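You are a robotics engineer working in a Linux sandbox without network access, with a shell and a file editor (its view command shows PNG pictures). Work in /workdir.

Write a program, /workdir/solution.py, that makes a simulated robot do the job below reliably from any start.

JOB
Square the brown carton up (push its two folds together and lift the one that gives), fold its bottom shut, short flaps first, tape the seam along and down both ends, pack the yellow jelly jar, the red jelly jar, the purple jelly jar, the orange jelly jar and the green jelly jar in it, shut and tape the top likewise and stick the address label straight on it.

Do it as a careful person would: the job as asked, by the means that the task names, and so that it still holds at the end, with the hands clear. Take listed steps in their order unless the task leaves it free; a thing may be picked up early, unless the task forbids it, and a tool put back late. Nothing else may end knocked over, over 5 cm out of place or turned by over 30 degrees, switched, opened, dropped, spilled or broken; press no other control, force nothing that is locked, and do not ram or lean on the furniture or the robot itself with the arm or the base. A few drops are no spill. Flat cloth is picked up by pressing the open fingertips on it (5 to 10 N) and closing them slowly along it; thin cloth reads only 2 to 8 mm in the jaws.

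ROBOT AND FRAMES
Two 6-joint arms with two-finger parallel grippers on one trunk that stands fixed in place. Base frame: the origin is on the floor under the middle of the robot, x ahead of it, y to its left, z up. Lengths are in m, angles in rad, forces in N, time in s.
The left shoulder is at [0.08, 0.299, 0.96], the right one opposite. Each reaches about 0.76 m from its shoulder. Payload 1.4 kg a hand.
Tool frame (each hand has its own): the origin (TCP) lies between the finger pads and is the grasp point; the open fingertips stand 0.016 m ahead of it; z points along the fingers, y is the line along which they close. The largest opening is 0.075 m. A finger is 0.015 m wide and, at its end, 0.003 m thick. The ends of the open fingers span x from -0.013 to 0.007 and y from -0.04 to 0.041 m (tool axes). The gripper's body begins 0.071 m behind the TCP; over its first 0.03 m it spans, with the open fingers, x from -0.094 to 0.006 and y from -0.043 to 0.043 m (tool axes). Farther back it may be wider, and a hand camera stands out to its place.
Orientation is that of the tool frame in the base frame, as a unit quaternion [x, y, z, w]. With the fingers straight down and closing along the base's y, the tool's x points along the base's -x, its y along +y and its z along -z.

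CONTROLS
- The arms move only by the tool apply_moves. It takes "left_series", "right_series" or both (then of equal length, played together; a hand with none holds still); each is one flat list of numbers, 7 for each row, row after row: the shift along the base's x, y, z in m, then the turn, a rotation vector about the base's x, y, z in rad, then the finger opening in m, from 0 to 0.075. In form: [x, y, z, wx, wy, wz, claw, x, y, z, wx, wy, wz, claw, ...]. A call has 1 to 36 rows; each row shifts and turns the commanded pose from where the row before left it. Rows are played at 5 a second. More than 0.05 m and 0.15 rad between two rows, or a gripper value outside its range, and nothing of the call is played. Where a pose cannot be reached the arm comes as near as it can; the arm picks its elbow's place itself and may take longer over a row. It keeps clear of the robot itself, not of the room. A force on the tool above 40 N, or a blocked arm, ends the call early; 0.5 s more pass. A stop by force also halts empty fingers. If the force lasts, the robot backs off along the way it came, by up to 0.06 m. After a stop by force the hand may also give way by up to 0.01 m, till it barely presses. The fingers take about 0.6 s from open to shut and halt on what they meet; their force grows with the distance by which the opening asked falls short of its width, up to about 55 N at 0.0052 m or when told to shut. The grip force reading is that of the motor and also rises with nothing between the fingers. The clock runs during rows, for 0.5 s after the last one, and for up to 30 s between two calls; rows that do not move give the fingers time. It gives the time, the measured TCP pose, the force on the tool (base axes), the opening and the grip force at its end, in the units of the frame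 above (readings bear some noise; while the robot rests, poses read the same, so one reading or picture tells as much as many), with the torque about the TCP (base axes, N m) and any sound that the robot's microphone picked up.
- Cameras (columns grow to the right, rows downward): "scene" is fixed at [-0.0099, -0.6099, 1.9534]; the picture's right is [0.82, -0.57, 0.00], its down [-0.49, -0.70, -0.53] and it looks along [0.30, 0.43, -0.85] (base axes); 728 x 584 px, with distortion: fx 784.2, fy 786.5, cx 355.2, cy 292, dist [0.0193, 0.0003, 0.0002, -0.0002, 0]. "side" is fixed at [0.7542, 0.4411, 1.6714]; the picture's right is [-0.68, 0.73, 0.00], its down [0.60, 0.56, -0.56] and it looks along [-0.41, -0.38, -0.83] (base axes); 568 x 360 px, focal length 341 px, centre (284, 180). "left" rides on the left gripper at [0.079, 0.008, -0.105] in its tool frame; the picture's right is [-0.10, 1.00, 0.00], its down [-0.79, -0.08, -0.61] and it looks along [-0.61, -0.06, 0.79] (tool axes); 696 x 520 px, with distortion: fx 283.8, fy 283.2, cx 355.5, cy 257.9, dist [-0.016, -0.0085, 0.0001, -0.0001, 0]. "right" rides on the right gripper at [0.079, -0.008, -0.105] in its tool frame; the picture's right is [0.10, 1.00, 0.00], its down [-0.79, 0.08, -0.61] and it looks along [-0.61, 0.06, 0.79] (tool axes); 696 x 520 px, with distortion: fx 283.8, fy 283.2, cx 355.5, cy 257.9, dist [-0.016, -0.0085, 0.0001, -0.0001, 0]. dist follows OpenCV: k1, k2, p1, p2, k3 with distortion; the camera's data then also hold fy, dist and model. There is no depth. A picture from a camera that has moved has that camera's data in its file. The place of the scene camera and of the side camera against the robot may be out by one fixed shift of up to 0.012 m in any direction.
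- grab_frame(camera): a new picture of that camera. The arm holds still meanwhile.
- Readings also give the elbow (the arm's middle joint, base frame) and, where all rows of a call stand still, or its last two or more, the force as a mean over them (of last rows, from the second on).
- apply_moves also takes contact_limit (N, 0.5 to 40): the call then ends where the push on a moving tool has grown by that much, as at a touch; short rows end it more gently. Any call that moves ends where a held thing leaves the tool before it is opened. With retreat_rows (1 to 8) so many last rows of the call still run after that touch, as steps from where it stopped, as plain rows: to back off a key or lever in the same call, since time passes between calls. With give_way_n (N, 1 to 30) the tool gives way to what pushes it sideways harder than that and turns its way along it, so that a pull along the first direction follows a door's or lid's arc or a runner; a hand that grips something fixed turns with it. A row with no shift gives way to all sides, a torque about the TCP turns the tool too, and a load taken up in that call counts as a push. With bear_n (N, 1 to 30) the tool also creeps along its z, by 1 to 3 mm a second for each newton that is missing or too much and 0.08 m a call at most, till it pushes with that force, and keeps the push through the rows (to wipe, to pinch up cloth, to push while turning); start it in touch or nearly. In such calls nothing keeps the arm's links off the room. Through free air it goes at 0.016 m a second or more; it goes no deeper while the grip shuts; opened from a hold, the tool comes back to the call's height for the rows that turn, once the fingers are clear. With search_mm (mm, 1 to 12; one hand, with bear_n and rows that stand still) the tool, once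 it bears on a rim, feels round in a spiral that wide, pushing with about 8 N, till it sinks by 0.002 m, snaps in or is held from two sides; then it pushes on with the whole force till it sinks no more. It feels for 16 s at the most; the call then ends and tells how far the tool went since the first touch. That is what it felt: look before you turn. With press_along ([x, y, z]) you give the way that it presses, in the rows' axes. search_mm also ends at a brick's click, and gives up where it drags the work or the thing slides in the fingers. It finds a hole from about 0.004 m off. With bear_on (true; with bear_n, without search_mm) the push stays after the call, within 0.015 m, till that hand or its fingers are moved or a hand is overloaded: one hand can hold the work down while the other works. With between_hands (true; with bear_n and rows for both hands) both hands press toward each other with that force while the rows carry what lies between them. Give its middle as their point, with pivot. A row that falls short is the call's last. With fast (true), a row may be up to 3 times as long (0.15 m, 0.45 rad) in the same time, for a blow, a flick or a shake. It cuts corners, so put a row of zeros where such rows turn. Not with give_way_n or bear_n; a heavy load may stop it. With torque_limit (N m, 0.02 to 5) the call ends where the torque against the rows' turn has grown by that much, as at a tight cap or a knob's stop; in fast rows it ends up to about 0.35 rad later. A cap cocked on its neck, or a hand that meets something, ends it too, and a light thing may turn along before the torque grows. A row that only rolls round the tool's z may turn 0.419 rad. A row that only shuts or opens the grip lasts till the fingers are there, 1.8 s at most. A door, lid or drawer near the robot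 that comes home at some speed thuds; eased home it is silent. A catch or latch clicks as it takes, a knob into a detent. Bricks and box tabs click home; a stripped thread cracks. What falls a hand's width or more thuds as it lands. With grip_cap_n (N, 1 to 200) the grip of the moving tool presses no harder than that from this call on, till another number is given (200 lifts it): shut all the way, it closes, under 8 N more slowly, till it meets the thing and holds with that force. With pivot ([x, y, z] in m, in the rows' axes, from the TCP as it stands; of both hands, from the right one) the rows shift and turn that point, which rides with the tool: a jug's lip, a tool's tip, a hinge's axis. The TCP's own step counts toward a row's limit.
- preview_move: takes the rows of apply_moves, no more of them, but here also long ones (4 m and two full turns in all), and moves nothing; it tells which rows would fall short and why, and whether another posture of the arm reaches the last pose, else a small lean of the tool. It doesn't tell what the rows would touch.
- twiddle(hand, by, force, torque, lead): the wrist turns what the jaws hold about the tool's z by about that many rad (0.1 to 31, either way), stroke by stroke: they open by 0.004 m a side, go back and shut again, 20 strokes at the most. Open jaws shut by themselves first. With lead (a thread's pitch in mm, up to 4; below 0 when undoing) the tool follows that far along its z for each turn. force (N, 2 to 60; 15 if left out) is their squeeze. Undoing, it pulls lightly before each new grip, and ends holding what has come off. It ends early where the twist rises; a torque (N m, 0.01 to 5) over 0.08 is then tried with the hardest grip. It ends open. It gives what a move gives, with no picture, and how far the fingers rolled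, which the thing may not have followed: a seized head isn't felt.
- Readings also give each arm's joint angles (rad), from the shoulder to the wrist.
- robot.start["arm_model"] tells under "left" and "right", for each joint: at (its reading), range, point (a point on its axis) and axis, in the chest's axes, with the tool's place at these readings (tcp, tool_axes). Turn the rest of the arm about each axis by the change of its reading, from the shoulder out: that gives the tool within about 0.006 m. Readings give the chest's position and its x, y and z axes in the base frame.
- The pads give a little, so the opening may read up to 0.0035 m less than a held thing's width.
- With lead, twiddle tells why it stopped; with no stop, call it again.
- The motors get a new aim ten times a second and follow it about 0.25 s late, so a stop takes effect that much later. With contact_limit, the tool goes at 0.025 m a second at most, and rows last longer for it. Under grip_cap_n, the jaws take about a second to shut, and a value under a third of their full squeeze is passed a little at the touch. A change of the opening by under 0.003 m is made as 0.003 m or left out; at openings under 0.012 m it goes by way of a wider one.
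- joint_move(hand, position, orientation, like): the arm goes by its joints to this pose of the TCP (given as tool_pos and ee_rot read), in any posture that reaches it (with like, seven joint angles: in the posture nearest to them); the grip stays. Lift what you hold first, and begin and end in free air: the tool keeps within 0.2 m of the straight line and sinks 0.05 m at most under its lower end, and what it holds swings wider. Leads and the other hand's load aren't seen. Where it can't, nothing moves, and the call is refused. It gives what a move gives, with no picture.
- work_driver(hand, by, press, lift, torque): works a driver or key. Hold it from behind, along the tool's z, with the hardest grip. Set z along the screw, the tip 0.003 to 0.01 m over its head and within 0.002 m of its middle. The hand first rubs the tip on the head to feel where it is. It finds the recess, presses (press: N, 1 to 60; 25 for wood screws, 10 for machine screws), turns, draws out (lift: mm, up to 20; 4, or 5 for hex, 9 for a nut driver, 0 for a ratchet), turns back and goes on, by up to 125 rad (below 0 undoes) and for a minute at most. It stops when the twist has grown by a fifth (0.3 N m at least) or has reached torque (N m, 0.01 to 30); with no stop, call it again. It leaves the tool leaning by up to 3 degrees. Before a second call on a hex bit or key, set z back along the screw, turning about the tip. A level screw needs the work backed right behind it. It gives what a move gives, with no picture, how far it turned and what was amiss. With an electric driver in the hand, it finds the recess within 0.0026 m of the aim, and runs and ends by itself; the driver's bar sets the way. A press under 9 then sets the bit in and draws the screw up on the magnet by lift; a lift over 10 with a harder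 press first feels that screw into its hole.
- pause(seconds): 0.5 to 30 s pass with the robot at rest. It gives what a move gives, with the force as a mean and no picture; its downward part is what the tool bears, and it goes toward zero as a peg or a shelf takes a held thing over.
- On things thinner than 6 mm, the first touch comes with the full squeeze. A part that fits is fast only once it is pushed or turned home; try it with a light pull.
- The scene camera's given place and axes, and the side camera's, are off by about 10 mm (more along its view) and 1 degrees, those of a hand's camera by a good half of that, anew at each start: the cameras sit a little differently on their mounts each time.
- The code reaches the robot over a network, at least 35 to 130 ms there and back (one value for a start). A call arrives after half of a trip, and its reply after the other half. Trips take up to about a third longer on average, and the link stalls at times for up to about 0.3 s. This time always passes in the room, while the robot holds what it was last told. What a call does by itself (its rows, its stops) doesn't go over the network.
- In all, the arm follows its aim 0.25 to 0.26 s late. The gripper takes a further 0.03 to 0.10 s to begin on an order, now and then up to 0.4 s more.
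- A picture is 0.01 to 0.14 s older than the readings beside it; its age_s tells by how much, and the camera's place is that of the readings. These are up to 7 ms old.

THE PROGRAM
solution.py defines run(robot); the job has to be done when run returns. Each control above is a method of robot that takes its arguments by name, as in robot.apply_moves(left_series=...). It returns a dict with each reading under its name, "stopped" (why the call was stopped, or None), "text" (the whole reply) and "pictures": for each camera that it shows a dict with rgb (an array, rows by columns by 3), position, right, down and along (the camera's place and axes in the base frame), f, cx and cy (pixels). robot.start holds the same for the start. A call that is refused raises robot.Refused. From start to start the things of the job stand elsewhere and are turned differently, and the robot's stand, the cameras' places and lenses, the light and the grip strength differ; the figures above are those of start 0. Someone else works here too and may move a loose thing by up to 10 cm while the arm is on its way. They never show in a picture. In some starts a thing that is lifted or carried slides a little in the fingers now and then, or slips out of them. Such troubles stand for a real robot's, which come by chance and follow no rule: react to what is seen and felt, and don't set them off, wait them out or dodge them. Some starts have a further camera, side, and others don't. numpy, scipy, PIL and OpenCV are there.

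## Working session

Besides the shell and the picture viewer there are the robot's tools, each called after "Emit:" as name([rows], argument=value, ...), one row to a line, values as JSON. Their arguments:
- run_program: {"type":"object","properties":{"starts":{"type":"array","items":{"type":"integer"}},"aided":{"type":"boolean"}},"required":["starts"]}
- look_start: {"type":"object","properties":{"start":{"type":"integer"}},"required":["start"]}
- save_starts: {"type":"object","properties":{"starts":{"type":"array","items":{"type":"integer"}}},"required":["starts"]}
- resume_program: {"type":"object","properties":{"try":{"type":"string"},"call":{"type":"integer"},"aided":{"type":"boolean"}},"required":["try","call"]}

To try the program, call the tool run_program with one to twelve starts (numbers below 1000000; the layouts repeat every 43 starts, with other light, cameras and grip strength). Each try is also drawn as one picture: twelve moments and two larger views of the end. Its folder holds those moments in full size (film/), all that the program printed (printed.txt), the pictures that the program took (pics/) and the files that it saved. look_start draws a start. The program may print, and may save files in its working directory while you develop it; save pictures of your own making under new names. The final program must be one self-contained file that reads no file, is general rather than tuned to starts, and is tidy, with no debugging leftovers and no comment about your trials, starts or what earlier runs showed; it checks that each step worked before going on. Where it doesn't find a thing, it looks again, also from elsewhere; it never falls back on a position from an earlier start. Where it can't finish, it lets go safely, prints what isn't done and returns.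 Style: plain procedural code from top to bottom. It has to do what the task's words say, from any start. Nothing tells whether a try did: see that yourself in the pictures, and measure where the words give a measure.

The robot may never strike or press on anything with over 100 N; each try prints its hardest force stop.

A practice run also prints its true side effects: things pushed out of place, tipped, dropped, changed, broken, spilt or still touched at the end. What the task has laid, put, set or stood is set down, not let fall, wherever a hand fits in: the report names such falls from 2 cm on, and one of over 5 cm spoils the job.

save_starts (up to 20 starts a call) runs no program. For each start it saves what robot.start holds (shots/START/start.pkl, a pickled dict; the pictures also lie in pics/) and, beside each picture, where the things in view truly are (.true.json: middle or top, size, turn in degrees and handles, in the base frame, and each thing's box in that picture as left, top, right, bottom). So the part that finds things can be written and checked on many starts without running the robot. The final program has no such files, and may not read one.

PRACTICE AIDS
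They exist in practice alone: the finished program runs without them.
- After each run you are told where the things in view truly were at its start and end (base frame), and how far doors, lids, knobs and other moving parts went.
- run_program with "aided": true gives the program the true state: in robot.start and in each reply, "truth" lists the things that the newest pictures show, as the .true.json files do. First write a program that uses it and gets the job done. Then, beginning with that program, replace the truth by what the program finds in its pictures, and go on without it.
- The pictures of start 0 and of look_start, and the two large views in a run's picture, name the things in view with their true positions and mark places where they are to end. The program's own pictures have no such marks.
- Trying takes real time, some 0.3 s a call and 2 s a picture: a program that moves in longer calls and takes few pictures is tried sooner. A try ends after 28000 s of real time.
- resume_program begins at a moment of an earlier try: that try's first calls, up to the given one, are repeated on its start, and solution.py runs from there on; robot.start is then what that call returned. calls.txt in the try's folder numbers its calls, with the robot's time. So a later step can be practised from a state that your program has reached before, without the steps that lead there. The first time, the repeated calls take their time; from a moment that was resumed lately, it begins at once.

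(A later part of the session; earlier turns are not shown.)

```bash
cd /workdir; rm -rf runs/133_*/pics runs/130_*/my runs/124_*/my; cat src/d_carton.py src/g_plan.py src/h_look.py | head -c 29000
```

```text
# ---------------------------------------------------------------- the carton's shape
# Its frame: u along the seam, w across it, z out of the opening that is worked on, origin in that opening's middle.
# Flaps, in this order: at -u, +u (the short ones), -w, +w (the long ones); they stand at 0 and lie shut at 90 degrees.

HALF_LENGTH, HALF_WIDTH, WALL, FLAP, CARD = 0.11, 0.075, 0.101, 0.076, 0.0035
CLUTTER, BACK = 0.075, 0.7
LYING, STANDING = 90, 0


def carton(x, y, table, yaw, skew, flaps, stance, under):
    """The carton at rest on the table, with its walls and flaps as boxes."""
    across = vec(np.cos(rad(skew)), np.sin(rad(skew)), 0)
    aslant = vec(across[1], -across[0], 0)
    parts = []
    for k, (to, along, half, out) in enumerate([(-HALF_LENGTH * EX, across, HALF_WIDTH, -aslant), (HALF_LENGTH * EX, across, HALF_WIDTH, aslant),
                                                (-HALF_WIDTH * across, EX, HALF_LENGTH, -EY), (HALF_WIDTH * across, EX, HALF_LENGTH, EY)]):
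        sunk = CARD * (k < 2)
        parts.append((to + out * CARD / 2 - EZ * WALL / 2, (along, EZ, out), (half, WALL / 2 - sunk)))
        for up, a, hinge in ((EZ, rad(flaps[k]), 0), (-EZ, rad(under), WALL)):
            lies, face = up * np.cos(a) - out * np.sin(a), out * np.cos(a) + up * np.sin(a)
            parts.append((to - EZ * hinge - up * sunk + face * CARD / 2 + lies * FLAP / 2, (along, lies, face), (half - 0.003, FLAP / 2)))
    axes = rot_z(rad(yaw)) @ rot_x(rad(stance))
    height = CARD + (HALF_WIDTH * across[1] if stance == LYING else WALL + (FLAP - CARD) * (under < 45))
    middle = vec(x, y, table + height)
    boxes = [(middle + axes @ m, axes @ np.array(A).T, vec(*half, CARD / 2)) for m, A, half in parts]
    return SimpleNamespace(middle=middle, axes=axes, table=table, yaw=yaw, skew=skew, flaps=np.array(flaps, float),
                           stance=stance, under=under, boxes=boxes)


def body(box):
    return box.middle - box.axes[:, 2] * WALL / 2


def carton_boxes():
    return S.box.boxes if S.box else []


# ---------------------------------------------------------------- choosing poses

def frame(middle, axes):
    return SimpleNamespace(middle=middle, axes=axes)


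def on(base, tip, R, claw=0.0, push=(0, 0, 0)):
    """A waypoint in a frame such as the carton's: the fingertips' place, the hand's axes, its opening and its push."""
    R = base.axes @ R
    return base.middle + base.axes @ tip - R @ TIP, R, claw, np.r_[base.axes @ push, 0, 0, 0]


def tip_in(base, hand):
    p, R = where(hand)
    return (p + R @ TIP - base.middle) @ base.axes


def backed(waypoint, by):
    p, R, claw, _ = waypoint
    return p - by * R[:, 2], R, claw, NO_PUSH


def thing_boxes(*but):
    return [box for name, known in S.things.items() if name not in but for box in known.boxes]


def edge_balls(*cartons):
    edges = np.vstack([box_edges(box.boxes)[0] for box in cartons])
    return np.c_[edges, np.zeros(len(edges))]


def room_for(group):
    """The least gap between these balls and the things on the table."""
    near = [box for box in thing_boxes() if cdist([box[0]], group[:, :3]).min() < np.linalg.norm(box[2]) + 0.05]
    return gaps(group, near).min()


def spare(hand, waypoints, boxes=(), others=balls(), back=0.0):
    """How well the arm fits at these poses, and on the way in from that far back: 1 is amply, below 0 not at all."""
    least = min(min(reserve(hand, *w[:2]) for w in waypoints) / 0.12, 1)
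    if least < 0:
        return least - 10
    group = np.array([pose_balls(hand, w) for w in [*waypoints, backed(waypoints[0], back)]])
    room = gaps(group, [*boxes, *ROBOT_BOXES, slab(S.table - 0.005), slab(S.table + 0.3, BACK + 0.03)], others)
    return min(least, (room / np.minimum(0.4 * group[..., 3], 0.01)).min())


def choose(options, worth, enough=0.8):
    """The first option that is good enough, or else the best one, with its worth."""
    best = (None, -np.inf)
    for option in options:
        value = worth(option)
        if value > best[1]:
            best = (option, value)
        if value >= enough:
            break
    return best


# ---------------------------------------------------------------- looking

CAMERAS, USUAL_TABLE, LEAST_TABLE = (LEFT, RIGHT, SCENE), 0.735, {LEFT: 0.41, RIGHT: 0.55}


def rest_pose(hand, aside=0.28):
    """Out of the way, with the camera on the working place."""
    return vec(0.28, aside * SIDE[hand], S.table + 0.27), pointing(-45 * SIDE[hand], 22)


def rest(*hands, aside=0.28):
    for hand in hands:
        travel(hand, pose(hand, *rest_pose(hand, aside), 0.0 if S.grip[hand] else WIDE))


def look_around():
    """Pictures from many sides, taken with the hands that hold nothing."""
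    views = []
    for hand in (h for h in HANDS if not busy(h)):
        for entry in SURVEY[1:7]:
            if spare(hand, [survey_pose(hand, *entry)], carton_boxes(), other_arm(hand)) >= 1:
                with suppress(Trouble):
                    travel(hand, survey_pose(hand, *entry))
                    views.append(look(hand))
        rest(hand)
    return views + [look(SCENE)]


def survey():
    S.table = USUAL_TABLE
    views = calibrate()
    for _ in range(2):
        S.box = S.box or find_flat_carton(views, S.table, 0.01)
        S.table = S.box.table if S.box else S.table
        for name in (GUN, LABEL, "green", "purple", "red", "yellow", "orange"):
            found = S.things.get(name) or find_thing(views, name)
            if found:
                S.things[name] = found
        missing = [called(name) for name in (GUN, LABEL, *JARS) if name not in S.things] + ["carton"] * (not S.box)
        if not missing:
            break
        views += [v for v in look_around() if v["hand"] in HANDS]
    else:
        raise Trouble("not found: " + ", ".join(missing))
    S.reach = {h: max(LEAST_TABLE[h], *(SIDE[h] * S.things[name].p[1] for name in JARS)) for h in HANDS}
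    rest(*HANDS)
    place_scene_camera(look(SCENE))


def other_stances(box):
    """How the carton may have come to rest instead, as long as it is empty."""
    if box.skew < 25 or any(S.packed.values()):
        return []
    taped = box.under > 45 or S.tape_holds
    shapes = [(0, LYING, 90 * taped), (0, STANDING, 90 * taped)] + [(90, STANDING, 0)] * taped
    return [carton(*(body(box) - rot_z(rad(box.yaw))[:, 1] * WALL / 2 * (stance == LYING))[:2], box.table, box.yaw, box.skew, [flaps] * 4, stance, under)
            for flaps, stance, under in shapes if (stance, under) != (box.stance, box.under)]


def see_carton(place=0.008, yaw=3, skew=0, flaps=0, cameras=CAMERAS):
    """Brings what is known of the carton up to date; tells how far it is from where it was thought to be."""
    def moved():
        return np.linalg.norm(box.middle - S.box.middle) + 0.1 * abs(rad(box.yaw - S.box.yaw))

    expect(table=S.table)
    S.views = [look(c) for c in cameras]
    box, score = follow_carton(S.views, S.box, place, yaw, skew, flaps)
    if score < 0.42:
        S.views = [look(c) for c in CAMERAS]
        box, score = max([(box, score)] + [follow_carton(S.views, guess, 0.05, 15, 2 * skew, 2 * np.asarray(flaps))
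                                           for guess in [S.box, *other_stances(S.box)]], key=lambda fit: fit[1])
    if score < (0.33 if moved() < 0.025 else 0.42):
        raise Trouble("the carton is not to be seen")
    distance, S.box = moved(), box
    return distance


def expect(**changes):
    """Notes what a step should have done to the carton."""
    box = S.box
    S.box = carton(**{**dict(x=box.middle[0], y=box.middle[1], table=box.table, yaw=box.yaw, skew=box.skew, flaps=box.flaps,
                             stance=box.stance, under=box.under), **changes})
```

```bash
cd /workdir; cat src/k_carry.py src/n_jars.py src/o_label.py src/p_job.py
```

```text
# ---------------------------------------------------------------- carrying things

GUN_NOSE = balls((-0.035, 0.02, 0, 0.028), (0, 0, 0.015, 0.013), (0, 0, -0.015, 0.013), (-0.005, 0.045, 0, 0.026))
GUN_BALLS = np.vstack([GUN_NOSE, balls(*[(x, 0.0335, 0, 0.017) for x in (-0.275, -0.25, -0.225, -0.2, -0.175)]),
                       np.c_[circle(ROLL, 0.028, 6)[0], [0.028] * 6]])
BODIES = {GUN: (GUN_BALLS, 3.7, vec(-0.114, 0.044, 0)), LABEL: (balls(), 0.0, 0 * EZ),
          **{name: (balls((0, 0, 0.024, 0.025), (0, 0, 0.042, 0.025)), 1.2, 0.03 * EZ) for name in JARS}}


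def hold(hand, name, p, R):
    """Notes how a thing lies in the hand."""
    place, axes = where(hand)
    S.grip[hand] = grip = SimpleNamespace(name=name, p=(p - place) @ axes, R=axes.T @ R)
    shape, weight, middle = BODIES[name]
    S.held[hand], S.load[hand] = placed(shape, grip.p, grip.R), (weight, grip.p + grip.R @ middle)
    S.things.pop(name, None)


def unhold(hand):
    S.grip[hand], S.held[hand], S.load[hand] = None, balls(), NO_LOAD


def held_pose(hand):
    p, R = where(hand)
    return p + R @ S.grip[hand].p, R @ S.grip[hand].R


def bring(hand, p, R, push=0 * EZ):
    """The waypoint that puts the held thing at this pose, where it pushes with its origin."""
    axes = R @ S.grip[hand].R.T
    place = p - axes @ S.grip[hand].p
    return place, axes, S.aim[hand][2], np.r_[push, np.cross(p - place - axes @ TIP, push)]


def called(name):
    return name + " jar" * (name in JARS)


def seek(name):
    found = find_thing(look_around(), name)
    if not found:
        raise Trouble(f"the {called(name)} is not to be seen")
    S.things[name] = found


def see_thing(name, hand):
    """Looks at a thing from close by; tells if it is where it was thought to be."""
    old = S.things.pop(name)
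    found = find_thing([look(hand), look(SCENE)], name, old)
    if not found:
        seek(name)
        return False
    S.things[name] = found
    note("thing", name, herr(name, found.p, found.R))
    return np.linalg.norm(found.p - old.p) + 0.15 * np.linalg.norm(rotvec(found.R @ old.R.T)) < 0.015


def approach(hand, name, grip_on, back):
    """Brings the open hand before a thing, which may have been moved meanwhile, and gives the pose for gripping it."""
    if name not in S.things:
        seek(name)
    for _ in range(4):
        travel(hand, backed(grip_on(S.things[name]), back))
        if see_thing(name, hand):
            S.taken_from[name], goal = S.things[name], grip_on(S.things[name])
            if np.linalg.norm(rotvec(goal[1] @ S.aim[hand][1].T)) > 0.25:
                travel(hand, backed(goal, back))
            return goal
    raise Trouble(f"the {called(name)} does not keep its place")


def close(hand):
    move(hand, *[pose(hand, claw=0.0)] * 3)


def set_down(hand, p, R, claw):
    """Lowers the held thing till it stands, and opens the hand."""
    move(hand, bring(hand, p + 0.012 * EZ, R), speed=0.08)
    settle(hand, within=0.002, most=4)
    move(hand, bring(hand, p - 0.002 * EZ, R), speed=0.03)
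    note("down", miss(hand)[:3] * 1000, force(hand), herr(S.grip[hand].name, *held_pose(hand)))
    S.things[S.grip[hand].name] = thing(S.grip[hand].name, p, R)
    unhold(hand)
    move(hand, *[S.aim[hand]] * 2, *[pose(hand, claw=claw)] * 3)


# ---------------------------------------------------------------- the jars

# For each hand, the places in the carton that it can fill: u, w, and the hand's heading and tilt there.
SLOTS = {LEFT: [(-0.075, -0.014, 0, -12), (0.075, -0.014, 180, -12), (0.0, -0.016, 0, -6)],
         RIGHT: [(0.039, 0.042, -100, -12), (-0.039, 0.042, -90, -12), (0.0, -0.042, 75, -12)]}
PACKING_TILT, FLOOR, TIGHT = -12, 2 * CARD, -0.5


def jar_grip(p, heading, tilt, claw=0.07):
    """From above the fingers hold the lid; from the side they reach farther round the jar."""
    R, height, short = pointing(heading, tilt), np.interp(tilt, (20, 60), (0.057, 0.047)), np.interp(tilt, (15, 45), (0.008, 0))
    return p + height * EZ - short * R[:, 2] + 0.003 * R[:, 0], R, claw, NO_PUSH


def jar_heading(hand, name, p, tilt, packing=False):
    """The hand's heading for a jar that stands at p, and how well it fits, now or when the carton stands ready for packing."""
    outward = np.degrees(np.arctan2(*(p - ARM_BASE[hand])[1::-1]))
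    boxes = thing_boxes(name) + (upright(WORKING_PLACES[0]).boxes if packing and S.box.stance == LYING else S.box.boxes)
    return choose([outward + a * s for a in (0, 20, 40, 60, 75, 90, 100, 108) for s in (1, -1)],
                  lambda heading: spare(hand, [jar_grip(p, heading, tilt)], boxes, back=0.05), 0.7)


def holds_jar(hand):
    return holds(hand, 0.04, 0.053)


def check_jar(hand):
    if not holds_jar(hand):
        raise Trouble(f"the {hand} hand has no hold of the jar")


def take_jar(hand, name, tilt):
    def grip_on(jar):
        heading, fit = jar_heading(hand, name, jar.p, tilt)
        if fit < TIGHT:
            raise Trouble(f"the {name} jar cannot be gripped")
        return jar_grip(jar.p, heading, tilt)

    goal = approach(hand, name, grip_on, 0.07)
    move(hand, backed(goal, 0.03), speed=0.1)
    settle(hand, within=0.003)
    move(hand, goal, speed=0.06)
    settle(hand)
    close(hand)
    check_jar(hand)
    (place, R), p, axes = where(hand), S.things[name].p, goal[1] @ pointing(0, tilt).T
    hold(hand, name, p + axes[:, 1] * (axes[:, 1] @ (place - p)), axes)
    move(hand, *[bring(hand, held_pose(hand)[0] + z * EZ, axes) for z in (0.02, 0.06, 0.1)], speed=0.12)
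    check_jar(hand)


def carry_jar(hand, p, R):
    travel(hand, bring(hand, p, R))
    check_jar(hand)


def stand_jar(hand, spot):
    """Sets the jar down on the table."""
    tilt = np.degrees(np.arctan2(S.grip[hand].R[2, 0], -S.grip[hand].R[2, 2]))
    R = rot_z(rad(jar_heading(hand, S.grip[hand].name, spot, tilt)[0]))
    carry_jar(hand, spot + 0.1 * EZ, R)
    set_down(hand, spot, R, 0.07)
    move(hand, backed(S.aim[hand], 0.07), speed=0.1)


def hands_for(name):
    return sorted(HANDS, key=lambda hand: -SIDE[hand] * S.things[name].p[1])


def in_the_way(p):
    """Whether a jar there hinders opening the carton or turning it over."""
    if S.box.under > 45:
        return False
    swept = [box for skew in (2, OVERBEND) for box in lying(ground(S.box), skew).boxes]
    return (p[0] < 0.58 and -0.23 < p[1] < 0.3) or (p[0] < 0.61 and abs(p[1]) < 0.2) or room_round(p, swept) < 0.03


def room_round(p, boxes):
    return gaps(balls((*p + 0.03 * EZ, JAR_RADIUS)), boxes)[0]


def fetching(hand, name, packing=False):
    """The hand's tilt for taking the jar from where it stands, and how well it fits."""
    return choose(range(0, 60, 4), lambda tilt: jar_heading(hand, name, S.things[name].p, tilt, packing)[1], 0.7)


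def parking(hand, name):
    """The hand's tilt for moving the jar, a spot for it, and how well both fit."""
    def room(spot):
        return min(room_round(spot, thing_boxes(name) + S.box.boxes), room_round(spot, S.things[GUN].boxes) - 0.03)

    p, (tilt, fit) = S.things[name].p, fetching(hand, name)
    spots = [vec(x, y * SIDE[hand], S.table) for x in (0.37, 0.395, 0.42, 0.445, 0.47) for y in np.arange(S.reach[hand], 0.2, -0.02)]
    spots = sorted((s for s in spots if room(s) > 0.015 and not in_the_way(s)), key=lambda s: 0.1 * np.linalg.norm(s - p) - min(room(s), 0.05))
    spot, fit_there = choose(spots * int(fit > TIGHT), lambda s: min(jar_heading(hand, name, s, tilt)[1], jar_heading(hand, name, s, PACKING_TILT, True)[1]), 0.7)
    return tilt, spot, min(fit, fit_there)


def park_jar(name):
    """Stands the jar where it is out of the way and can be gripped for packing."""
    hand, fit = choose(hands_for(name), lambda h: parking(h, name)[2], 0.5)
    if fit < TIGHT:
        raise Trouble(f"the {name} jar cannot be moved")
    tilt, spot, _ = parking(hand, name)
    note("park", name, hand, tilt, spot, fit)
    take_jar(hand, name, tilt)
    stand_jar(hand, spot)
    rest(hand)


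def packing_hand(name):
    """The hand that can grip the jar for packing and has a slot left, or None."""
    for hand in hands_for(name):
        if len(S.packed[hand]) < 3 and jar_heading(hand, name, S.things[name].p, PACKING_TILT)[1] > 0.5:
            return hand
    return None


def clear_the_way():
    """Moves the jars that are in the carton's way, or would be out of reach behind it."""
    for name in sorted(JARS, key=lambda n: S.things[n].p[0]):
        if in_the_way(S.things[name].p) or all(fetching(hand, name, True)[1] < 0.5 for hand in hands_for(name)):
            park_jar(name)


def pack_jar(name):
    """Lowers the jar into its slot: nearer the middle at first, and leaning till the gripper's back has passed the flaps' edges."""
    def over_slot(height, inward, lean=0):
        place = vec(u, w, height - WALL - CARD) - inward * unit((u, 2 * w, 0))
        return S.box.middle + S.box.axes @ place, S.box.axes @ rot_z(rad(heading)) @ rot_y(-rad(lean))

    if name not in S.things:
        seek(name)
    if not packing_hand(name):
        park_jar(name)
    hand = packing_hand(name)
    u, w, heading, tilt = SLOTS[hand][len(S.packed[hand])]
    take_jar(hand, name, tilt)
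    carry_jar(hand, *over_slot(0.2, 0.02))
    see_carton(0.005, 2)
    way = [reachable(hand, bring(hand, *over_slot(*step))) for step in ((0.2, 0.02), (0.15, 0.02), (0.11, 0.01, 6), (0.075, 0.004, 6), (0.05, 0.002))]
    for stretch in (way[:2], way[2:4], way[4:]):
        move(hand, *stretch, speed=0.08)
        settle(hand, within=0.003, most=3)
        note("in", miss(hand)[:3] * 1000, herr(name, *held_pose(hand)), terr(S.box))
        if not holds_jar(hand) or np.linalg.norm(miss(hand)[:3]) > 0.012:
            raise Trouble(f"the {name} jar does not go in")
    set_down(hand, *over_slot(FLOOR, 0), 0.056)
    S.packed[hand].append(name)
    del S.things[name]
    move(hand, *[(p, R, 0.056, NO_PUSH) for p, R, _, _ in way[::-1][:-1]], speed=0.12)
    rest(hand)


# ---------------------------------------------------------------- the label

LABEL_YAW, LABEL_LANE, FAR_END, FREE_LENGTH, ASIDE = -166, -0.027, -0.057, 0.1, 0.4


def turn_for_label():
    """Pushes the near wall by its left end, so that the carton turns till the left hand can lay the label along it."""
    see_carton(0.005, 2)
    for _ in range(3):
        pivot = S.box.middle + 0.085 * S.box.axes[:, 0]
        if S.box.yaw > LABEL_YAW + 9:
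            middle = pivot + rot_z(rad(LABEL_YAW - S.box.yaw)) @ (S.box.middle - pivot)
            push_carton(LEFT, vec(-0.085, -HALF_WIDTH - CARD, -0.03), EY, ACROSS_FLAT, 0.0, middle, LABEL_YAW)


def whiteness(views, p, R):
    """How much of the label's shape looks white there."""
    return colour_layer(views, p + patch(-0.045, 0.045, -0.03, 0.03)[None] @ R.T, "white").mean()


def label_grip(label):
    """Open jaws over and under the end that stands out from the feeder."""
    def at_tilt(tilt):
        return on(frame(label.p, label.R), (0.014 - LABEL_HALF[0], 0, 0), pointing(0, tilt, -90), 0.03)

    return at_tilt(choose((62, 56, 68, 50), lambda tilt: spare(LEFT, [at_tilt(tilt)], back=0.08))[0])


def take_label():
    rest(RIGHT, aside=ASIDE)
    goal = approach(LEFT, LABEL, label_grip, 0.08)
    label = S.things[LABEL]
    move(LEFT, (goal[0] - 0.03 * label.R[:, 0], *goal[1:]), speed=0.06)
    settle(LEFT)
    move(LEFT, goal, speed=0.04)
    settle(LEFT)
    close(LEFT)
    move(LEFT, *[pose(LEFT, goal[0] + label.R @ by) for by in ((-0.01, 0, 0.015), (-0.03, 0, 0.055), (-0.05, 0, 0.115))], speed=0.035)
    hold(LEFT, LABEL, *where(LEFT))
    S.things["feeder"] = label
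    travel(LEFT, laying(34, 0.05))
    if whiteness([look(camera) for camera in CAMERAS], label.p, label.R) > 0.35:
        unhold(LEFT)
        S.things[LABEL] = S.things.pop("feeder")
        raise Trouble("the label stayed on the feeder")


def laying(slope, up=0.0):
    """The left hand, which holds the label at this slope with its far end on the carton."""
    a = rad(slope)
    return at(FAR_END + FREE_LENGTH * np.cos(a), LABEL_LANE, 0.004 + up + FREE_LENGTH * np.sin(a), pointing(180, 68, -90))


def press_label():
    """The right fingertips come down on the label's far end and wipe on to its middle."""
    R, _ = choose([pointing(h, t, r) for t in (35, 25, 45) for h in (230, 215, 245) for r in (0, 90, -90)],
                  lambda R: spare(RIGHT, [at(FAR_END + s, LABEL_LANE, z, R) for s, z in ((0.02, 0.04), (0.05, 0.006))], (), other_arm(RIGHT)))
    note("wiper", _, [(t.get("centre"), t.get("yaw"), t.get("tilt")) for t in truth(LABEL)])
    travel(RIGHT, at(FAR_END + 0.015, LABEL_LANE, 0.046, R))
    settle(RIGHT)
    move(RIGHT, wiping(0.015, 0), wiping(0.015, 6), wiping(0.05, 6), wiping(0.05, 11), speed=0.04)


def wiping(along, press):
    return at(FAR_END + along, LABEL_LANE, 0.006, S.box.axes.T @ S.aim[RIGHT][1], 0.0, (0, 0, -press))


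def lay_label():
    """The left hand lays the label down from its far end; the right one holds it there while the left draws off."""
    rest(RIGHT, aside=ASIDE)
    see_carton(0.004, 1)
    travel(LEFT, laying(34, 0.03), speed=0.1)
    settle(LEFT)
    move(LEFT, *[laying(slope) for slope in (34, 25, 15, 6)], speed=0.04)
    settle(LEFT)
    press_label()
    unhold(LEFT)
    S.label_on = True
    move(LEFT, *[pose(LEFT, claw=0.012)] * 3)
    back, place = S.box.axes[:, 0], S.aim[LEFT][0]
    move(LEFT, pose(LEFT, place + 0.035 * back), pose(LEFT, place + 0.04 * back + 0.04 * EZ), speed=0.03)
    shift(LEFT, vec(0, 0.1, 0.04))
    rest(LEFT)


def wipe_label():
    if not busy(RIGHT):
        press_label()
    move(RIGHT, wiping(0.05, 5), wiping(0.108, 5), speed=0.04)
    lift_off(RIGHT)
    rest(RIGHT)
    view = look_from(LEFT, -0.02, -0.02, 0.08, pointing(120, 25))
    see_carton(0.005, 2)
    note("label", truth(LABEL), [t.get("yaw") for t in truth("brown carton")])
    if whiteness([view], S.box.middle + S.box.axes @ (0, LABEL_LANE, CARD), S.box.axes) < 0.4:
        raise Trouble("the label is not on the carton")


# ---------------------------------------------------------------- after a trouble

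def back_off(hand):
    """Takes the hand off the work; it lets go of all but a thing that it carries."""
    if S.grip[hand] and not (holds_gun(hand) or holds_jar(hand) or S.grip[hand].name == LABEL):
        S.things[S.grip[hand].name] = S.taken_from[S.grip[hand].name]
        unhold(hand)
    ease(hand)
    if not S.grip[hand] and holds(hand, -1, 1):
        move(hand, *[pose(hand, claw=opening(hand) + 0.015)] * 3)
    p, R = where(hand)
    inside = S.box and S.box.stance == STANDING and (abs(tip_in(S.box, hand)[:2]) < (HALF_LENGTH, HALF_WIDTH)).all()
    if inside or S.grip[hand]:
        shift(hand, max(0.08, S.box.middle[2] + 0.13 - p[2]) * EZ, speed=0.08)
    else:
        shift(hand, 0.06 * unit(EZ - 2 * R[:, 2]), speed=0.08)


def put_back(hand):
    if S.grip[hand].name == GUN:
        put_gun_back()
    elif S.grip[hand].name in JARS:
        stand_jar(hand, S.taken_from[S.grip[hand].name].p)


def withdraw():
    """Empties the hands and takes them out of the way, as far as that can be done."""
    for hand in HANDS:
        with suppress(Trouble):
            back_off(hand)
    for hand in sorted(HANDS, key=lambda h: bool(S.grip[h])):
        with suppress(Trouble):
            if S.grip[hand]:
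                put_back(hand)
            rest(hand)


def short_flaps_covered():
    return S.box.flaps[NEAR_FLAP] > 15 or S.box.flaps[FAR_FLAP] > 22


def see_carton_anew():
    """Bent flaps that no tape holds have sprung half way up, but the short ones may be wedged, or lie under the long ones."""
    loose = S.box.stance == STANDING and not S.tape_holds
    if loose:
        expect(flaps=S.bent * (0.7, 0.7, 0.5, 0.5))
    see_carton(0.015, 6, 8 * (S.box.skew > 10), vec(14, 14, 10, 10) * loose)
    if loose and short_flaps_covered():
        expect(flaps=[86, 86, *S.box.flaps[2:]])
        see_carton(0.005, 2, 2, (0, 0, 4, 4))


def persist(step, *arguments):
    """Does a step; after a trouble it takes the hands away, looks at the carton again and tries anew."""
    for S.attempt in range(7):
        try:
            if S.attempt and S.box:
                see_carton_anew()
            return step(*arguments)
        except (Trouble, ValueError) as trouble:
            print(f"{step.__name__.replace('_', ' ')}: {trouble}")
            withdraw()
    raise Trouble("a step failed again and again")


# ---------------------------------------------------------------- the job

def square_carton():
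    if S.box.skew < 25:
        clear_the_way()
        open_up()
    if S.box.stance == LYING:
        stand_up()


def fold_short_flaps():
    hold_far_flap(False)
    if S.box.skew < 80:
        square_up()
    else:
        travel(LEFT, before_flap(LEFT_FLAP, *LEFT_TOUCH))
        see_carton(0.005, 2)
    bend_left_flap()
    draw_into_place()
    change_holding_hand()
    fold_right_flap()
    straddle_short_flaps()


def fold_shut():
    """Goes on from wherever the flaps stand."""
    if not S.tape_holds:
        covered = short_flaps_covered()
        draw_into_place(covered)
        if not covered:
            fold_short_flaps()
        elif S.box.flaps[NEAR_FLAP] < 15:
            press_short_flaps()
        if S.box.flaps[NEAR_FLAP] < 35:
            bend_long_flaps()
        else:
            fold_near_flap()
        shut_far_flap()
        unfold(LEFT, NEAR_FLAP, *NEAR_TOUCH)
    shut_near_flap()


def shut_and_tape():
    if RIGHT in S.untaped:
        put_gun_back()
        fold_shut()
        tape_right_half()
        S.untaped.remove(RIGHT)
        lift_off(LEFT)
        rest(LEFT)
    if LEFT in S.untaped:
        tape_left_half()
        S.untaped.remove(LEFT)
        rest(RIGHT)
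    put_gun_back()
    rest(RIGHT)
    expect(flaps=[90] * 4)
    see_carton(0.005, 2, 2)
    S.untaped = {hand for hand in HANDS if tape_missing(hand)}
    if S.untaped:
        raise Trouble("the tape does not cover the seam")


def turn_over():
    if S.box.under < 45:
        push_away()
        tip_over()
    if S.box.stance == LYING:
        stand_up()
        let_go_of_flap(RIGHT)
    if S.box.under < 45:
        raise Trouble("the carton is still upside down")
    S.untaped, S.tape_holds, S.bent = set(HANDS), False, np.zeros(4)
    expect(flaps=[0] * 4, skew=90)
    rest(RIGHT)


def stick_label():
    if not (S.grip[LEFT] or S.label_on):
        push_away()
        push_to_the_left()
        turn_for_label()
        take_label()
    if not S.label_on:
        lay_label()
    wipe_label()


STEPS = [("finding the things", survey), ("squaring the carton up", square_carton), ("shutting and taping the bottom", shut_and_tape),
         ("turning the carton over", turn_over), *[(f"packing the {name} jar", pack_jar, name) for name in JARS],
         ("shutting and taping the top", shut_and_tape), ("sticking the label on", stick_label)]


def run(robot):
    begin(robot)
    for done, (title, *step) in enumerate(STEPS):
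        note("STEP", done, title)
        try:
            persist(*step)
        except Trouble:
            print("Not done: " + ", ".join(title for title, *_ in STEPS[done:]))
            return
    print("The carton is packed, taped and labelled.")
```

```bash
cd /workdir; cat src/i_open.py src/j_close.py
```

```text
# ---------------------------------------------------------------- squaring the carton up
# The lying carton's level frame: origin on the table at the near end of the right wall's lower crease, x into the carton, y to the left.

TABLE_EDGE = 0.335
LIP, PIN, PUSHER, FOLD_ARC, OVERBEND, SPRUNG_BACK = -FLAP, 0.09, -0.0635, 0.145, 110, 43
WORKING_PLACES = [(0.42, 0.025, -118), (0.412, 0.015, -117), (0.405, 0.005, -115), (0.4, -0.005, -113)]
SQUARING_PLACES = [(0.395, -0.02, -110), (0.39, -0.035, -107)]


def ground(box):
    axes = rot_z(rad(box.yaw + 90))
    return frame(vec(*box.boxes[6][0][:2], box.table) - axes @ vec(WALL / 2, HALF_LENGTH, 0), axes)


def lying(floor, skew):
    middle = floor.middle + floor.axes[:, 1] * (HALF_LENGTH - HALF_WIDTH * np.cos(rad(skew)))
    return carton(*middle[:2], floor.middle[2], yaw_of(floor.axes) - 90, skew, [0] * 4, LYING, 0)


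FLAT_SHAPE, OPENING_SHAPE = (edge_balls(*[lying(frame(0 * EZ, np.eye(3)), skew) for skew in skews]) for skews in ([2], [2, 90, OVERBEND]))


def pin_pose(floor, tilt, inside, z, push=(0, 0, 0)):
    return on(floor, (LIP + inside, PIN, z), pointing(0, tilt, -90), 0.0, push)


def fold_pose(floor, R, angle, push=(0, 0, 0), off=0.0):
    a = rad(angle)
    return on(floor, (PUSHER, -0.011 - off - FOLD_ARC * np.cos(a), max(0.007, FOLD_ARC * np.sin(a) - 0.003)), R, 0.0, push)


def opening_hands(floor):
    """The left hand's tilt and the right hand's axes for opening the carton there, and how well all of it fits."""
    boxes, free = thing_boxes(), room_for(placed(OPENING_SHAPE, floor.middle, floor.axes)) / 0.01
    if free < -0.8:
        return None, None, free - 5
    tilt, left = choose((36, 44), lambda t: spare(LEFT, [pin_pose(floor, t, 0, 0.004)], boxes))
    if left < -0.8:
        return None, None, left - 5
    pinning = pose_balls(LEFT, pin_pose(floor, tilt, 0, 0.004))
    R, right = choose([pointing(h, t, -90) for h, t in ((95, 40), (105, 36), (115, 36), (80, 36), (100, 28))], lambda R: min(
        spare(RIGHT, [fold_pose(floor, R, 0, off=0.02), fold_pose(floor, R, 0), fold_pose(floor, R, 60)], boxes, pinning),
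        spare(RIGHT, [fold_pose(floor, R, OVERBEND)], boxes, pinning - (0, 0, 0, 0.012))))
    return tilt, R, min(free, left, right, flap_grip(lying(floor, SPRUNG_BACK))[1] if right > -0.8 else right)


def way_to_room():
    """The flat carton's level frames on the way to the nearest place where there is room to open it; none if it lies there."""
    def moved(by):
        Q = rot_z(by[2] * rad(500))
        return frame(middle + by * (1, 1, 0) + Q @ (start.middle - middle), Q @ start.axes)

    def way(by):
        ways = [[moved(by * (s + early * s * (1 - s))) for s in (0.2, 0.4, 0.6, 0.8, 1)] for early in (0 * EZ, *CORNERS[1:-1])]
        return choose(ways, lambda floors: room_for(np.vstack([placed(FLAT_SHAPE, f.middle, f.axes) for f in floors])), enough)

    def worth(by):
        floor = moved(by)
        on_table = min((floor.middle + floor.axes @ (LIP, y, 0))[0] + slack - TABLE_EDGE for y, slack in ((PIN, 0), (-0.15, 0.04)))
        value = on_table / 0.01 + 0.8 + (not by.any())
        value = min(value, opening_hands(floor)[2] + 0.3 * (not by.any())) if value > -0.8 else value - 5
        tried.append((value, by))
        return value - 20 * (value > -0.8 and way(by)[1] < enough)

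    start, middle, enough, tried = ground(S.box), S.box.middle * (1, 1, 0), min(0.003, room_for(edge_balls(S.box)) - 0.002), []
    options = [0.02 * vec(x, y, a) for x in range(-6, 7) for y in range(-6, 10) for a in range(-4, 5)]
    by, value = choose(sorted(options, key=np.linalg.norm), worth)
    if value < 0.5:
        finer = [near + 0.007 * d for _, near in sorted(tried, key=lambda t: -t[0])[:12] for d in (*CORNERS, *np.eye(3), *-np.eye(3))]
        by, value = choose([by, *finer], worth)
    note("slide", by * (1, 1, 500), round(value, 2))
    return [start, *way(by)[0]] if by.any() and value > -0.8 else []


def slide_carton(floors):
    """Slides the flat carton under a fingertip of each hand, unless it has been moved meanwhile."""
    def hands(floor, up, push=0):
        return {h: on(floor, (-0.02, y, 0.011 + up), pointing(-25 * SIDE[h], 18, -60 * SIDE[h]), 0.0, -push * EZ)
                for h, y in ((LEFT, 0.16), (RIGHT, -0.08))}

    for hand, waypoint in hands(floors[0], 0.035).items():
        travel(hand, waypoint)
    if see_carton(0.006, 2) < 0.02:
        together(hands(floors[0], -0.002), *[hands(floor, 0, 4) for floor in (*floors, floors[-1])], speed=0.06)
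        settle(*HANDS, within=0.003)
        ease(*HANDS)
        together(hands(floors[-1], 0.05), speed=0.1)
        S.box = lying(floors[-1], 2)
        see_carton(0.012, 4)


def pin_lip(floor, tilt):
    """Sets the left fingertips on the strip of the lower layer that stands out from under the upper one; tells if they are on it."""
    move(LEFT, pin_pose(floor, tilt, 0.02, 0.022), pin_pose(floor, tilt, 0.02, 0.012, (0, 0, -4)), speed=0.04)
    top = tip_in(floor, LEFT)[2]
    move(LEFT, pin_pose(floor, tilt, 0.02, top + 0.01), pin_pose(floor, tilt, -0.008, top + 0.01), pin_pose(floor, tilt, -0.008, top - 0.004), speed=0.06)
    settle(LEFT, within=0.001)
    move(LEFT, pin_pose(floor, tilt, 0.003, top - 0.004), pin_pose(floor, tilt, 0.009, top - 0.01), speed=0.015)
    push_with(LEFT, floor.axes @ (1, 0, -6))
    note("lip", top * 1000, tip_in(floor, LEFT) * 1000)
    return 0.005 < top - tip_in(floor, LEFT)[2] < 0.0092


def open_carton():
    """Holds the lower layer down and pushes the right fold up and over, so that the creases keep the carton open."""
    floor = ground(S.box)
    tilt, R, fit = opening_hands(floor)
    if fit < -0.8:
        raise Trouble("there is no room to open the carton")
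    travel(LEFT, pin_pose(floor, tilt, -0.01, 0.045))
    travel(RIGHT, backed(fold_pose(floor, R, 0, off=0.015), 0.05))
    moved = see_carton(0.004, 1)
    S.table, floor = S.box.table, ground(S.box)
    if moved < 0.015 and pin_lip(floor, tilt):
        push_with(LEFT, floor.axes @ (3, 0, -20))
        see_carton(0.004, 1)
        floor = ground(S.box)
        move(RIGHT, fold_pose(floor, R, 0, off=0.005), speed=0.08)
        settle(RIGHT)
        move(RIGHT, fold_pose(floor, R, 0, off=-0.011), speed=0.02)
        move_both({RIGHT: [fold_pose(floor, R, 0, (0, 8, -1))], LEFT: [pose(LEFT, push=floor.axes @ (3, -4, -20))]})
        move(RIGHT, *[fold_pose(floor, R, a, (0, 8, 0)) for a in (6, 12, 20, 30, 40)], speed=0.04)
        note("fold", tip_in(floor, RIGHT) * 1000, force(RIGHT), tsum())
        move(RIGHT, *[fold_pose(floor, R, a, (0, f, 0)) for a, f in ((50, 7), (65, 5), (80, 5), (95, 5), (OVERBEND, 5))], speed=0.08)
        note("fold", tip_in(floor, RIGHT) * 1000, force(RIGHT), tsum())
        move(RIGHT, *[fold_pose(floor, R, a, (0, f, 0)) for a, f in ((100, 2), (85, 0), (70, 0), (50, 0))], fold_pose(floor, R, 45, off=0.05), speed=0.1)
    ease(LEFT)
    move(LEFT, pin_pose(floor, tilt, -0.02, 0.025), pin_pose(floor, tilt, -0.04, 0.06), speed=0.06)
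    rest(LEFT)
    views = [look(camera) for camera in CAMERAS]
    S.box, _ = max((follow_carton(views, lying(floor, skew), 0.01, 3, spread, 2) for skew, spread in ((SPRUNG_BACK, 8), (2, 0))), key=lambda fit: fit[1])


def open_up():
    for _ in range(4):
        for _ in range(3):
            floors = way_to_room()
            if not floors:
                break
            slide_carton(floors)
        open_carton()
        if S.box.skew > 25:
            return
    raise Trouble("the carton does not open")


def flap_pose(base, skew, u, tilt, droop=0, claw=0.05):
    """The right hand on the long flap at +w, its jaws turned out of the flap's plane by droop."""
    place = vec(HALF_WIDTH * np.cos(rad(skew)) + u, HALF_WIDTH * np.sin(rad(skew)) + CARD / 2, FLAP - 0.017)
    return base.middle + base.axes @ place, base.axes @ rot_x(-rad(droop)) @ pointing(180, tilt), claw, NO_PUSH


def flap_grip(box):
    """The grip on the lying carton's upper flap as (place along it, tilt, droop), and how well it fits."""
    return choose([(0.025, tilt, droop) for droop in (12, 20, 30) for tilt in (40, 30, 50)],
                  lambda grip: spare(RIGHT, [flap_pose(box, box.skew, *grip)], thing_boxes(), back=0.05))


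def aloft(box, over, yaw, pitch, gap):
    """The carton's frame, tipped by pitch from standing, with its body over a place and its lowest corner by gap above the table."""
    corners = (np.vstack([m + (CORNERS * half) @ A.T for m, A, half in box.boxes]) - box.middle) @ box.axes
    axes = rot_z(rad(yaw)) @ rot_x(rad(pitch))
    return frame(vec(*(over + axes[:, 2] * WALL / 2)[:2], S.table + gap - (corners @ axes[2]).min()), axes)


def check_flap(hand):
    if not holds_flap(hand):
        raise Trouble(f"the {hand} hand has no hold of its flap")


def upright(place, skew=90):
    """The standing carton with its far wall where that of the squared carton at this place is."""
    middle = vec(*place[:2], 0) + rot_z(rad(place[2])) @ (HALF_WIDTH * vec(-np.cos(rad(skew)), 1 - np.sin(rad(skew)), 0))
    return carton(*middle[:2], S.table, place[2], skew, [0] * 4, STANDING, 90)


def working_place(skew):
    """The middle and the yaw that let both hands work on the standing carton, and leave room for it as long as it is askew."""
    place, _ = choose(WORKING_PLACES + SQUARING_PLACES * int(skew < 70), lambda at: min(
        room_for(edge_balls(upright(at))), 0.008 + room_for(edge_balls(upright(at, skew))) if skew < 70 else 1), 0.02)
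    return upright(place, skew).middle * (1, 1, 0), place[2]


def stand_up():
    """Takes the lying carton by its upper flap, swings it under the hand and sets it down on its far end; the hand keeps hold."""
    grip, _ = flap_grip(S.box)
    travel(RIGHT, backed(flap_pose(S.box, S.box.skew, *grip), 0.05))
    see_carton(0.004, 1, 2, 2, (RIGHT, SCENE))
    box, (u, tilt, droop), relaxed = S.box, grip, min(S.box.skew + 6, 90)
    goal, yaw = working_place(relaxed)
    note("place", *goal[:2], yaw)
    move(RIGHT, flap_pose(box, box.skew, *grip), speed=0.08)
    shift(RIGHT, 0.008 * EZ, speed=0.02, claw=0.0)
    shift(RIGHT, 0.012 * EZ, speed=0.03)
    check_flap(RIGHT)
    steps = [aloft(box, body(box) + share * (goal - body(box)), box.yaw + share * (yaw - box.yaw), pitch * (90 - droop), gap)
             for share, pitch, gap in ((0, 1, 0.003), (0.1, 0.85, 0.03), (0.4, 0.55, 0.035), (0.8, 0.2, 0.035), (1, 0, 0.03), (1, 0, 0.012), (1, 0, -0.001))]
    path = [flap_pose(step, box.skew, u, tilt, claw=0.0) for step in steps]
    move(RIGHT, *path[:-1], speed=0.1)
    settle(RIGHT)
    move(RIGHT, path[-1], speed=0.03)
    check_flap(RIGHT)
    expect(x=goal[0], y=goal[1], yaw=yaw, stance=STANDING, skew=relaxed)
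    see_carton(0.008, 3, 8 if box.skew < 70 else 3, 4)


# ---------------------------------------------------------------- folding the flaps shut

LEFT_FLAP, RIGHT_FLAP, NEAR_FLAP, FAR_FLAP = range(4)
CREASE_MOMENT, FLAP_REST = (0.31, 0.31, 0.46, 0.46), 50
ACROSS_FLAT, ACROSS_WIDE, ONE_FINGER_DOWN = pointing(90, 33, 90), pointing(90, 25), rot_y(-rad(10)) @ pointing(90, 25)
NEAR_CORNER, STRADDLE, ROOF_FORCE, WEDGED = 0.036, vec(-0.0015, -0.028), 16, 87.5
NEAR_TOUCH, LEFT_TOUCH = (0.06, 0.0, pointing(75, 35, 90)), (0.06, HALF_WIDTH - NEAR_CORNER, ACROSS_FLAT)


def at(u, w, z, R, claw=0.0, push=(0, 0, 0)):
    return on(S.box, (u, w, z), R, claw, push)


def on_flap(flap, angle, r, along, R, claw=0.0, press=0.0, off=0.0):
    """Fingertips on the outside of a flap that stands at this angle, r from its crease; of open jaws, the outer one."""
    out, a, R = (-EX, EX, -EY, EY)[flap], rad(angle), R(angle) if callable(R) else R
    crease = out * HALF_LENGTH - CARD * EZ + along * EY if flap < NEAR_FLAP else out * HALF_WIDTH + along * EX
    face, lies = out * np.cos(a) + EZ * np.sin(a), EZ * np.cos(a) - out * np.sin(a)
    inward = -R[:, 1] * np.sign(R[:, 1] @ out) * claw / 2
    return at(*crease + r * lies + (0.005 + off) * face + inward, R, claw, -press * face)


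def loose_angle(flap):
    """The least angle at which the flap may stand; one that is wedged can spring up to where it rests."""
    return min(S.box.flaps[flap], FLAP_REST)


def before_flap(flap, *touch):
    return on_flap(flap, loose_angle(flap), *touch, off=0.025)


def endwise(angle):
    """The right hand's axes on its flap: flatter than the flap's normal, so that the soft wrist gives way toward the flap's edge."""
    return pointing(188, np.interp(angle, (15, 100), (82, 55)))


def set_flap(flap, angle):
    expect(flaps=np.where(np.arange(4) == flap, angle, S.box.flaps))


def braced(hand, path):
    """The hand's path, and one on which the other hand stays and takes up its level push."""
    p, R, claw, push = S.aim[OTHER[hand]]
    if not busy(OTHER[hand]):
        return {hand: path}
    against = [np.r_[w[3][:2], 0, np.cross(w[0] - p, w[3][:3]) * EZ * holds_flap(OTHER[hand])] for w in path]
    return {hand: path, OTHER[hand]: [(p, R, claw, push * (0, 0, 1, 1, 1, 0) - a) for a in against]}


def fold(hand, flap, *touch, end=90, hold=0, halfway=None):
    """The fingertips follow a flap round its crease; they may then press it down to hold the carton."""
    start = loose_angle(flap)
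    moment, ramp = (CREASE_MOMENT[flap], 15) if start < 10 else (0.85 * CREASE_MOMENT[flap], 35)
    move(hand, on_flap(flap, start, *touch, off=0.012), on_flap(flap, start, *touch, off=-0.002), speed=0.06)
    angles = np.linspace(start, end, 9)[1:]
    way = [on_flap(flap, a, *touch, press=moment / touch[0] * np.clip((a - start) / ramp, 0, 1)) for a in angles]
    for k in (0, 2, 4, 6):
        if halfway and k == 4:
            halfway()
        move_both(braced(hand, way[k:k + 2]), speed=0.04)
        if np.linalg.norm(where(hand)[0] - S.aim[hand][0]) > 0.035:
            raise Trouble("a flap did not fold")
        S.bent[flap] = max(S.bent[flap], angles[k + 1])
    if hold:
        push_with(hand, -hold * EZ)
        settle(hand, within=0.004, most=4)
    note("fold", flap, tip_in(S.box, hand) * 1000, tsum())
    set_flap(flap, end)
    if hold and not -0.006 < tip_in(S.box, hand)[2] < 0.014:
        raise Trouble("a long flap does not lie level under the fingers")


def unfold(hand, flap, *touch):
    """Lets the flap spring up, and stops clear of it."""
    S.trim[hand] = np.zeros(6)
    move(hand, on_flap(flap, FLAP_REST, *touch, off=0.015), speed=0.06)
    set_flap(flap, FLAP_REST)


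def square_up():
    """While the right hand holds the far wall, the left one pushes the left flap round till the corners are square."""
    def pusher(skew, off, press):
        a = rad(skew)
        out = vec(-np.sin(a), np.cos(a), 0)
        return on(squared, vec(-HALF_LENGTH - NEAR_CORNER * np.cos(a), HALF_WIDTH - NEAR_CORNER * np.sin(a), 0.058) + off * out, ACROSS_FLAT, 0.0, -press * out)

    skew = S.box.skew
    squared = frame(S.box.middle + S.box.axes @ (HALF_WIDTH * vec(np.cos(rad(skew)), np.sin(rad(skew)) - 1, 0)), S.box.axes)
    travel(LEFT, pusher(skew, 0.04, 0))
    move(LEFT, pusher(skew, 0.006, 0), pusher((skew + 85) / 2, 0.006, 2), pusher(85, 0.006, 2), speed=0.05)
    expect(x=squared.middle[0], y=squared.middle[1], skew=90)


def pinch_flap(hand, flap, u, r, R, outward=0):
    """Takes a long flap between the jaws, r from its crease, and holds it as it stands or some degrees farther out."""
    def grip(angle, claw):
        side, skew = (1 if flap == FAR_FLAP else -1), rad(S.box.skew)
        crease, bent = vec(u + side * HALF_WIDTH * np.cos(skew), side * (HALF_WIDTH * np.sin(skew) + CARD / 2), 0), rot_x(side * rad(angle))
        return at(*crease + bent @ (r * EZ + R @ TIP), bent @ R, claw)

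    for _ in range(3):
        angle = S.box.flaps[flap] - outward
        travel(hand, backed(grip(angle, 0.04), 0.05))
        move(hand, grip(angle, 0.04), speed=0.08)
        settle(hand, within=0.003)
        close(hand)
        if holds_flap(hand):
            return
        let_go_of_flap(hand)
        see_carton(0.01, 4, 3, 6)
    raise Trouble("a flap was missed")


def let_go_of_flap(hand):
    ease(hand)
    move(hand, *[pose(hand, claw=0.02)] * 3)
    shift(hand, -0.07 * S.aim[hand][1][:, 2], speed=0.08)


def hold_far_flap(to_bend):
    """To be bent, the flap is taken by its right end, so flat that the hand rolls past the near flap."""
    by_end = 0.091 if S.box.under < 45 else 0.1, 0.052, pointing(180, 70)
    if not holds_flap(RIGHT):
        pinch_flap(RIGHT, FAR_FLAP, *(by_end if to_bend else (0.025, FLAP - 0.017, pointing(180, 40))))


def draw_into_place(bent=False):
    """If the standing carton is off the working place, the right hand draws it there by the far flap; of a bent one it lets go."""
    for _ in range(2):
        goal, yaw = working_place(S.box.skew)
        if np.linalg.norm((goal - S.box.middle)[:2]) < 0.014 and abs(yaw - S.box.yaw) < 4.5:
            break
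        note("draw")
        hold_far_flap(bent)
        (p, R), Q = where(RIGHT), rot_z(rad(yaw - S.box.yaw))
        move(RIGHT, pose(RIGHT, goal + Q @ (p - S.box.middle * (1, 1, 0)), Q @ R), speed=0.04)
        settle(RIGHT, within=0.003, most=4)
        expect(x=goal[0], y=goal[1], yaw=yaw)
        if bent:
            let_go_of_flap(RIGHT)
        see_carton(0.008, 3, 2, 4)


def bend_left_flap():
    """The right hand holds the far flap meanwhile."""
    fold(LEFT, LEFT_FLAP, *LEFT_TOUCH, end=100)
    unfold(LEFT, LEFT_FLAP, 0.055, 0.02, ACROSS_FLAT)
    shift(LEFT, 0.05 * EZ)
    see_carton(0.008, 3, 2, (8, 3, 3, 3))


def hold_near_flap():
    pinch_flap(LEFT, NEAR_FLAP, -0.05, 0.066, pointing(90, 4, -90), 5)


def change_holding_hand():
    hold_near_flap()
    let_go_of_flap(RIGHT)
    see_carton(0.005, 2, 2, (5, 3, 3, 3))


def keep_right_flap_down():
    push_with(RIGHT, -5.5 * EZ)
    settle(RIGHT, within=0.002, most=3, in_depth=True)


def fold_right_flap():
    """The left hand holds the near flap meanwhile. The flap wedges the corners square; the right hand ends keeping it level."""
    touch = 0.062, NEAR_CORNER - HALF_WIDTH, endwise
    travel(RIGHT, before_flap(RIGHT_FLAP, *touch))
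    fold(RIGHT, RIGHT_FLAP, *touch, end=100)
    middle = S.box.middle + S.box.axes[:, 0] * HALF_WIDTH * (np.cos(rad(WEDGED)) - np.cos(rad(S.box.skew)))
    expect(x=middle[0], y=middle[1], skew=WEDGED)
    touch = 0.04, 0.005, pointing(188, 68)
    unfold(RIGHT, RIGHT_FLAP, *touch)
    fold(RIGHT, RIGHT_FLAP, *touch, end=88)
    keep_right_flap_down()
    note("kept", tip_in(S.box, RIGHT) * 1000, force(RIGHT), terr(S.box), tsum())


def straddling():
    """The left hand with one short flap under each finger."""
    return at(*S.straddle, -0.003, ACROSS_WIDE, WIDE, (0, 0, -4.2))


def short_of_straddle():
    return S.straddle[0] - tip_in(S.box, LEFT)[0]


def slide_to_straddle():
    """The left hand slides along its flap, in small steps so as not to slip off it, and then sets its other finger down."""
    lead = 0
    for _ in range(8):
        move(LEFT, *[at(*S.straddle + (lead, 0), 0.005, ONE_FINGER_DOWN, WIDE, (0, 0, -3.2))] * 2, speed=0.02)
        if short_of_straddle() < 0.0012:
            see_carton(0.006, 2, 0, 2)
            if short_of_straddle() < 0.0025:
                break
        lead += min(0.7 * short_of_straddle(), 0.003)
    note("slid", tip_in(S.box, LEFT) * 1000, lead * 1000, tip_in(S.box, RIGHT) * 1000, terr(S.box), tsum())
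    move(LEFT, straddling(), speed=0.02)


def right_flap_is_held():
    """If it is not, it lifts the right hand as soon as that stops pushing."""
    ease(RIGHT)
    note("eased", miss(RIGHT)[2] * 1000, tsum())
    return miss(RIGHT)[2] > -0.004


def straddle_short_flaps():
    """The left hand folds its flap and slides on till it holds the right one too."""
    S.straddle = STRADDLE - (0.003 * (S.attempt % 2), 0)
    let_go_of_flap(LEFT)
    touch = 0.065, STRADDLE[1], ONE_FINGER_DOWN, WIDE
    travel(LEFT, before_flap(LEFT_FLAP, *touch))
    see_carton(0.005, 2, 1, (6, 4, 2, 2))
    fold(LEFT, LEFT_FLAP, *touch, end=92)
    slide_to_straddle()
    while not right_flap_is_held() and S.straddle[0] < 0.007:
        keep_right_flap_down()
        S.straddle = S.straddle + (0.003, 0)
        slide_to_straddle()
    move(RIGHT, at(0.11, 0, 0.02, pointing(188, 68)), at(0.15, 0.02, 0.06, pointing(180, 68), 0.04), speed=0.07)
    expect(flaps=[96, 96, *S.box.flaps[2:]])
    see_carton(0.005, 2, 0, 2)
    note("straddle", tip_in(S.box, LEFT) * 1000, terr(S.box), tsum())
    if abs(short_of_straddle()) > 0.007:
        raise Trouble("the fingers do not hold both short flaps")


def press_short_flaps():
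    """They lie under the bent far flap already; the left hand comes down on them from above."""
    travel(LEFT, at(*S.straddle - (0, 0.02), 0.06, ACROSS_WIDE, WIDE))
    move(LEFT, at(*S.straddle, 0.02, ACROSS_WIDE, WIDE), speed=0.04)
    settle(LEFT)
    move(LEFT, straddling(), speed=0.02)
    expect(flaps=[96, 96, *S.box.flaps[2:]])


def turn_far_flap(angle):
    """The right hand, which grips the far flap, bends it about its crease."""
    (p, R), crease, u = where(RIGHT), S.box.middle + HALF_WIDTH * S.box.axes[:, 1], S.box.axes[:, 0]
    push, by = S.aim[RIGHT][3] * (1, 1, 0, 0, 0, 1) + np.r_[-2 * EZ, 0.35 * u], angle - S.box.flaps[FAR_FLAP]
    for a in np.linspace(0, rad(by), 2 + int(abs(by) / 22))[1:]:
        move(RIGHT, (crease + turn(u * a) @ (p - crease), turn(u * a) @ R, 0.0, push), speed=0.04)
        S.bent[FAR_FLAP] = max(S.bent[FAR_FLAP], angle - by + np.degrees(a))
        note("far", miss(RIGHT)[:3] * 1000, round(opening(RIGHT) * 1000, 1))
        if not holds_flap(RIGHT) or np.linalg.norm(miss(RIGHT)[:3]) > 0.012:
            raise Trouble("the far flap is jammed")
    set_flap(FAR_FLAP, angle)


def fold_near_flap(halfway=None):
    travel(LEFT, before_flap(NEAR_FLAP, *NEAR_TOUCH))
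    fold(LEFT, NEAR_FLAP, *NEAR_TOUCH, hold=15, halfway=halfway)


def bend_long_flaps():
    """The far flap keeps the short ones down till the near one is over them, and then makes way for it."""
    hold_far_flap(True)
    move(LEFT, straddling(), speed=0.02)
    turn_far_flap(47 if S.bent[FAR_FLAP] and S.attempt % 2 else 56)
    ease(LEFT)
    move(LEFT, *[at(*S.straddle - (0, w), z, ACROSS_WIDE, WIDE) for w, z in ((0, 0.01), (0.02, 0.05), (0.04, 0.1))], speed=0.06)
    fold_near_flap(lambda: turn_far_flap(42))
    let_go_of_flap(RIGHT)
    expect(flaps=[90, 90, 90, 27])
    see_carton(0.005, 2, 0, (0, 0, 3, 6))


def shut_far_flap():
    touch = 0.058, 0.07, pointing(205, 50)
    travel(RIGHT, before_flap(FAR_FLAP, *touch))
    fold(RIGHT, FAR_FLAP, *touch, hold=14)


def shut_near_flap():
    """The left hand ends holding both long flaps down near the left end, and the right one lets go."""
    touch = 0.056, -0.065, pointing(90, 8, -90), 0.036
    travel(LEFT, before_flap(NEAR_FLAP, *touch))
    see_carton(0.005, 2, 0, (0, 0, 6, 3))
    fold(LEFT, NEAR_FLAP, *touch, hold=ROOF_FORCE)
    if busy(RIGHT):
        ease(RIGHT)
        shift(RIGHT, S.box.axes @ (0.04, 0.02, 0.06), speed=0.06)
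    see_carton(0.005, 2)
```

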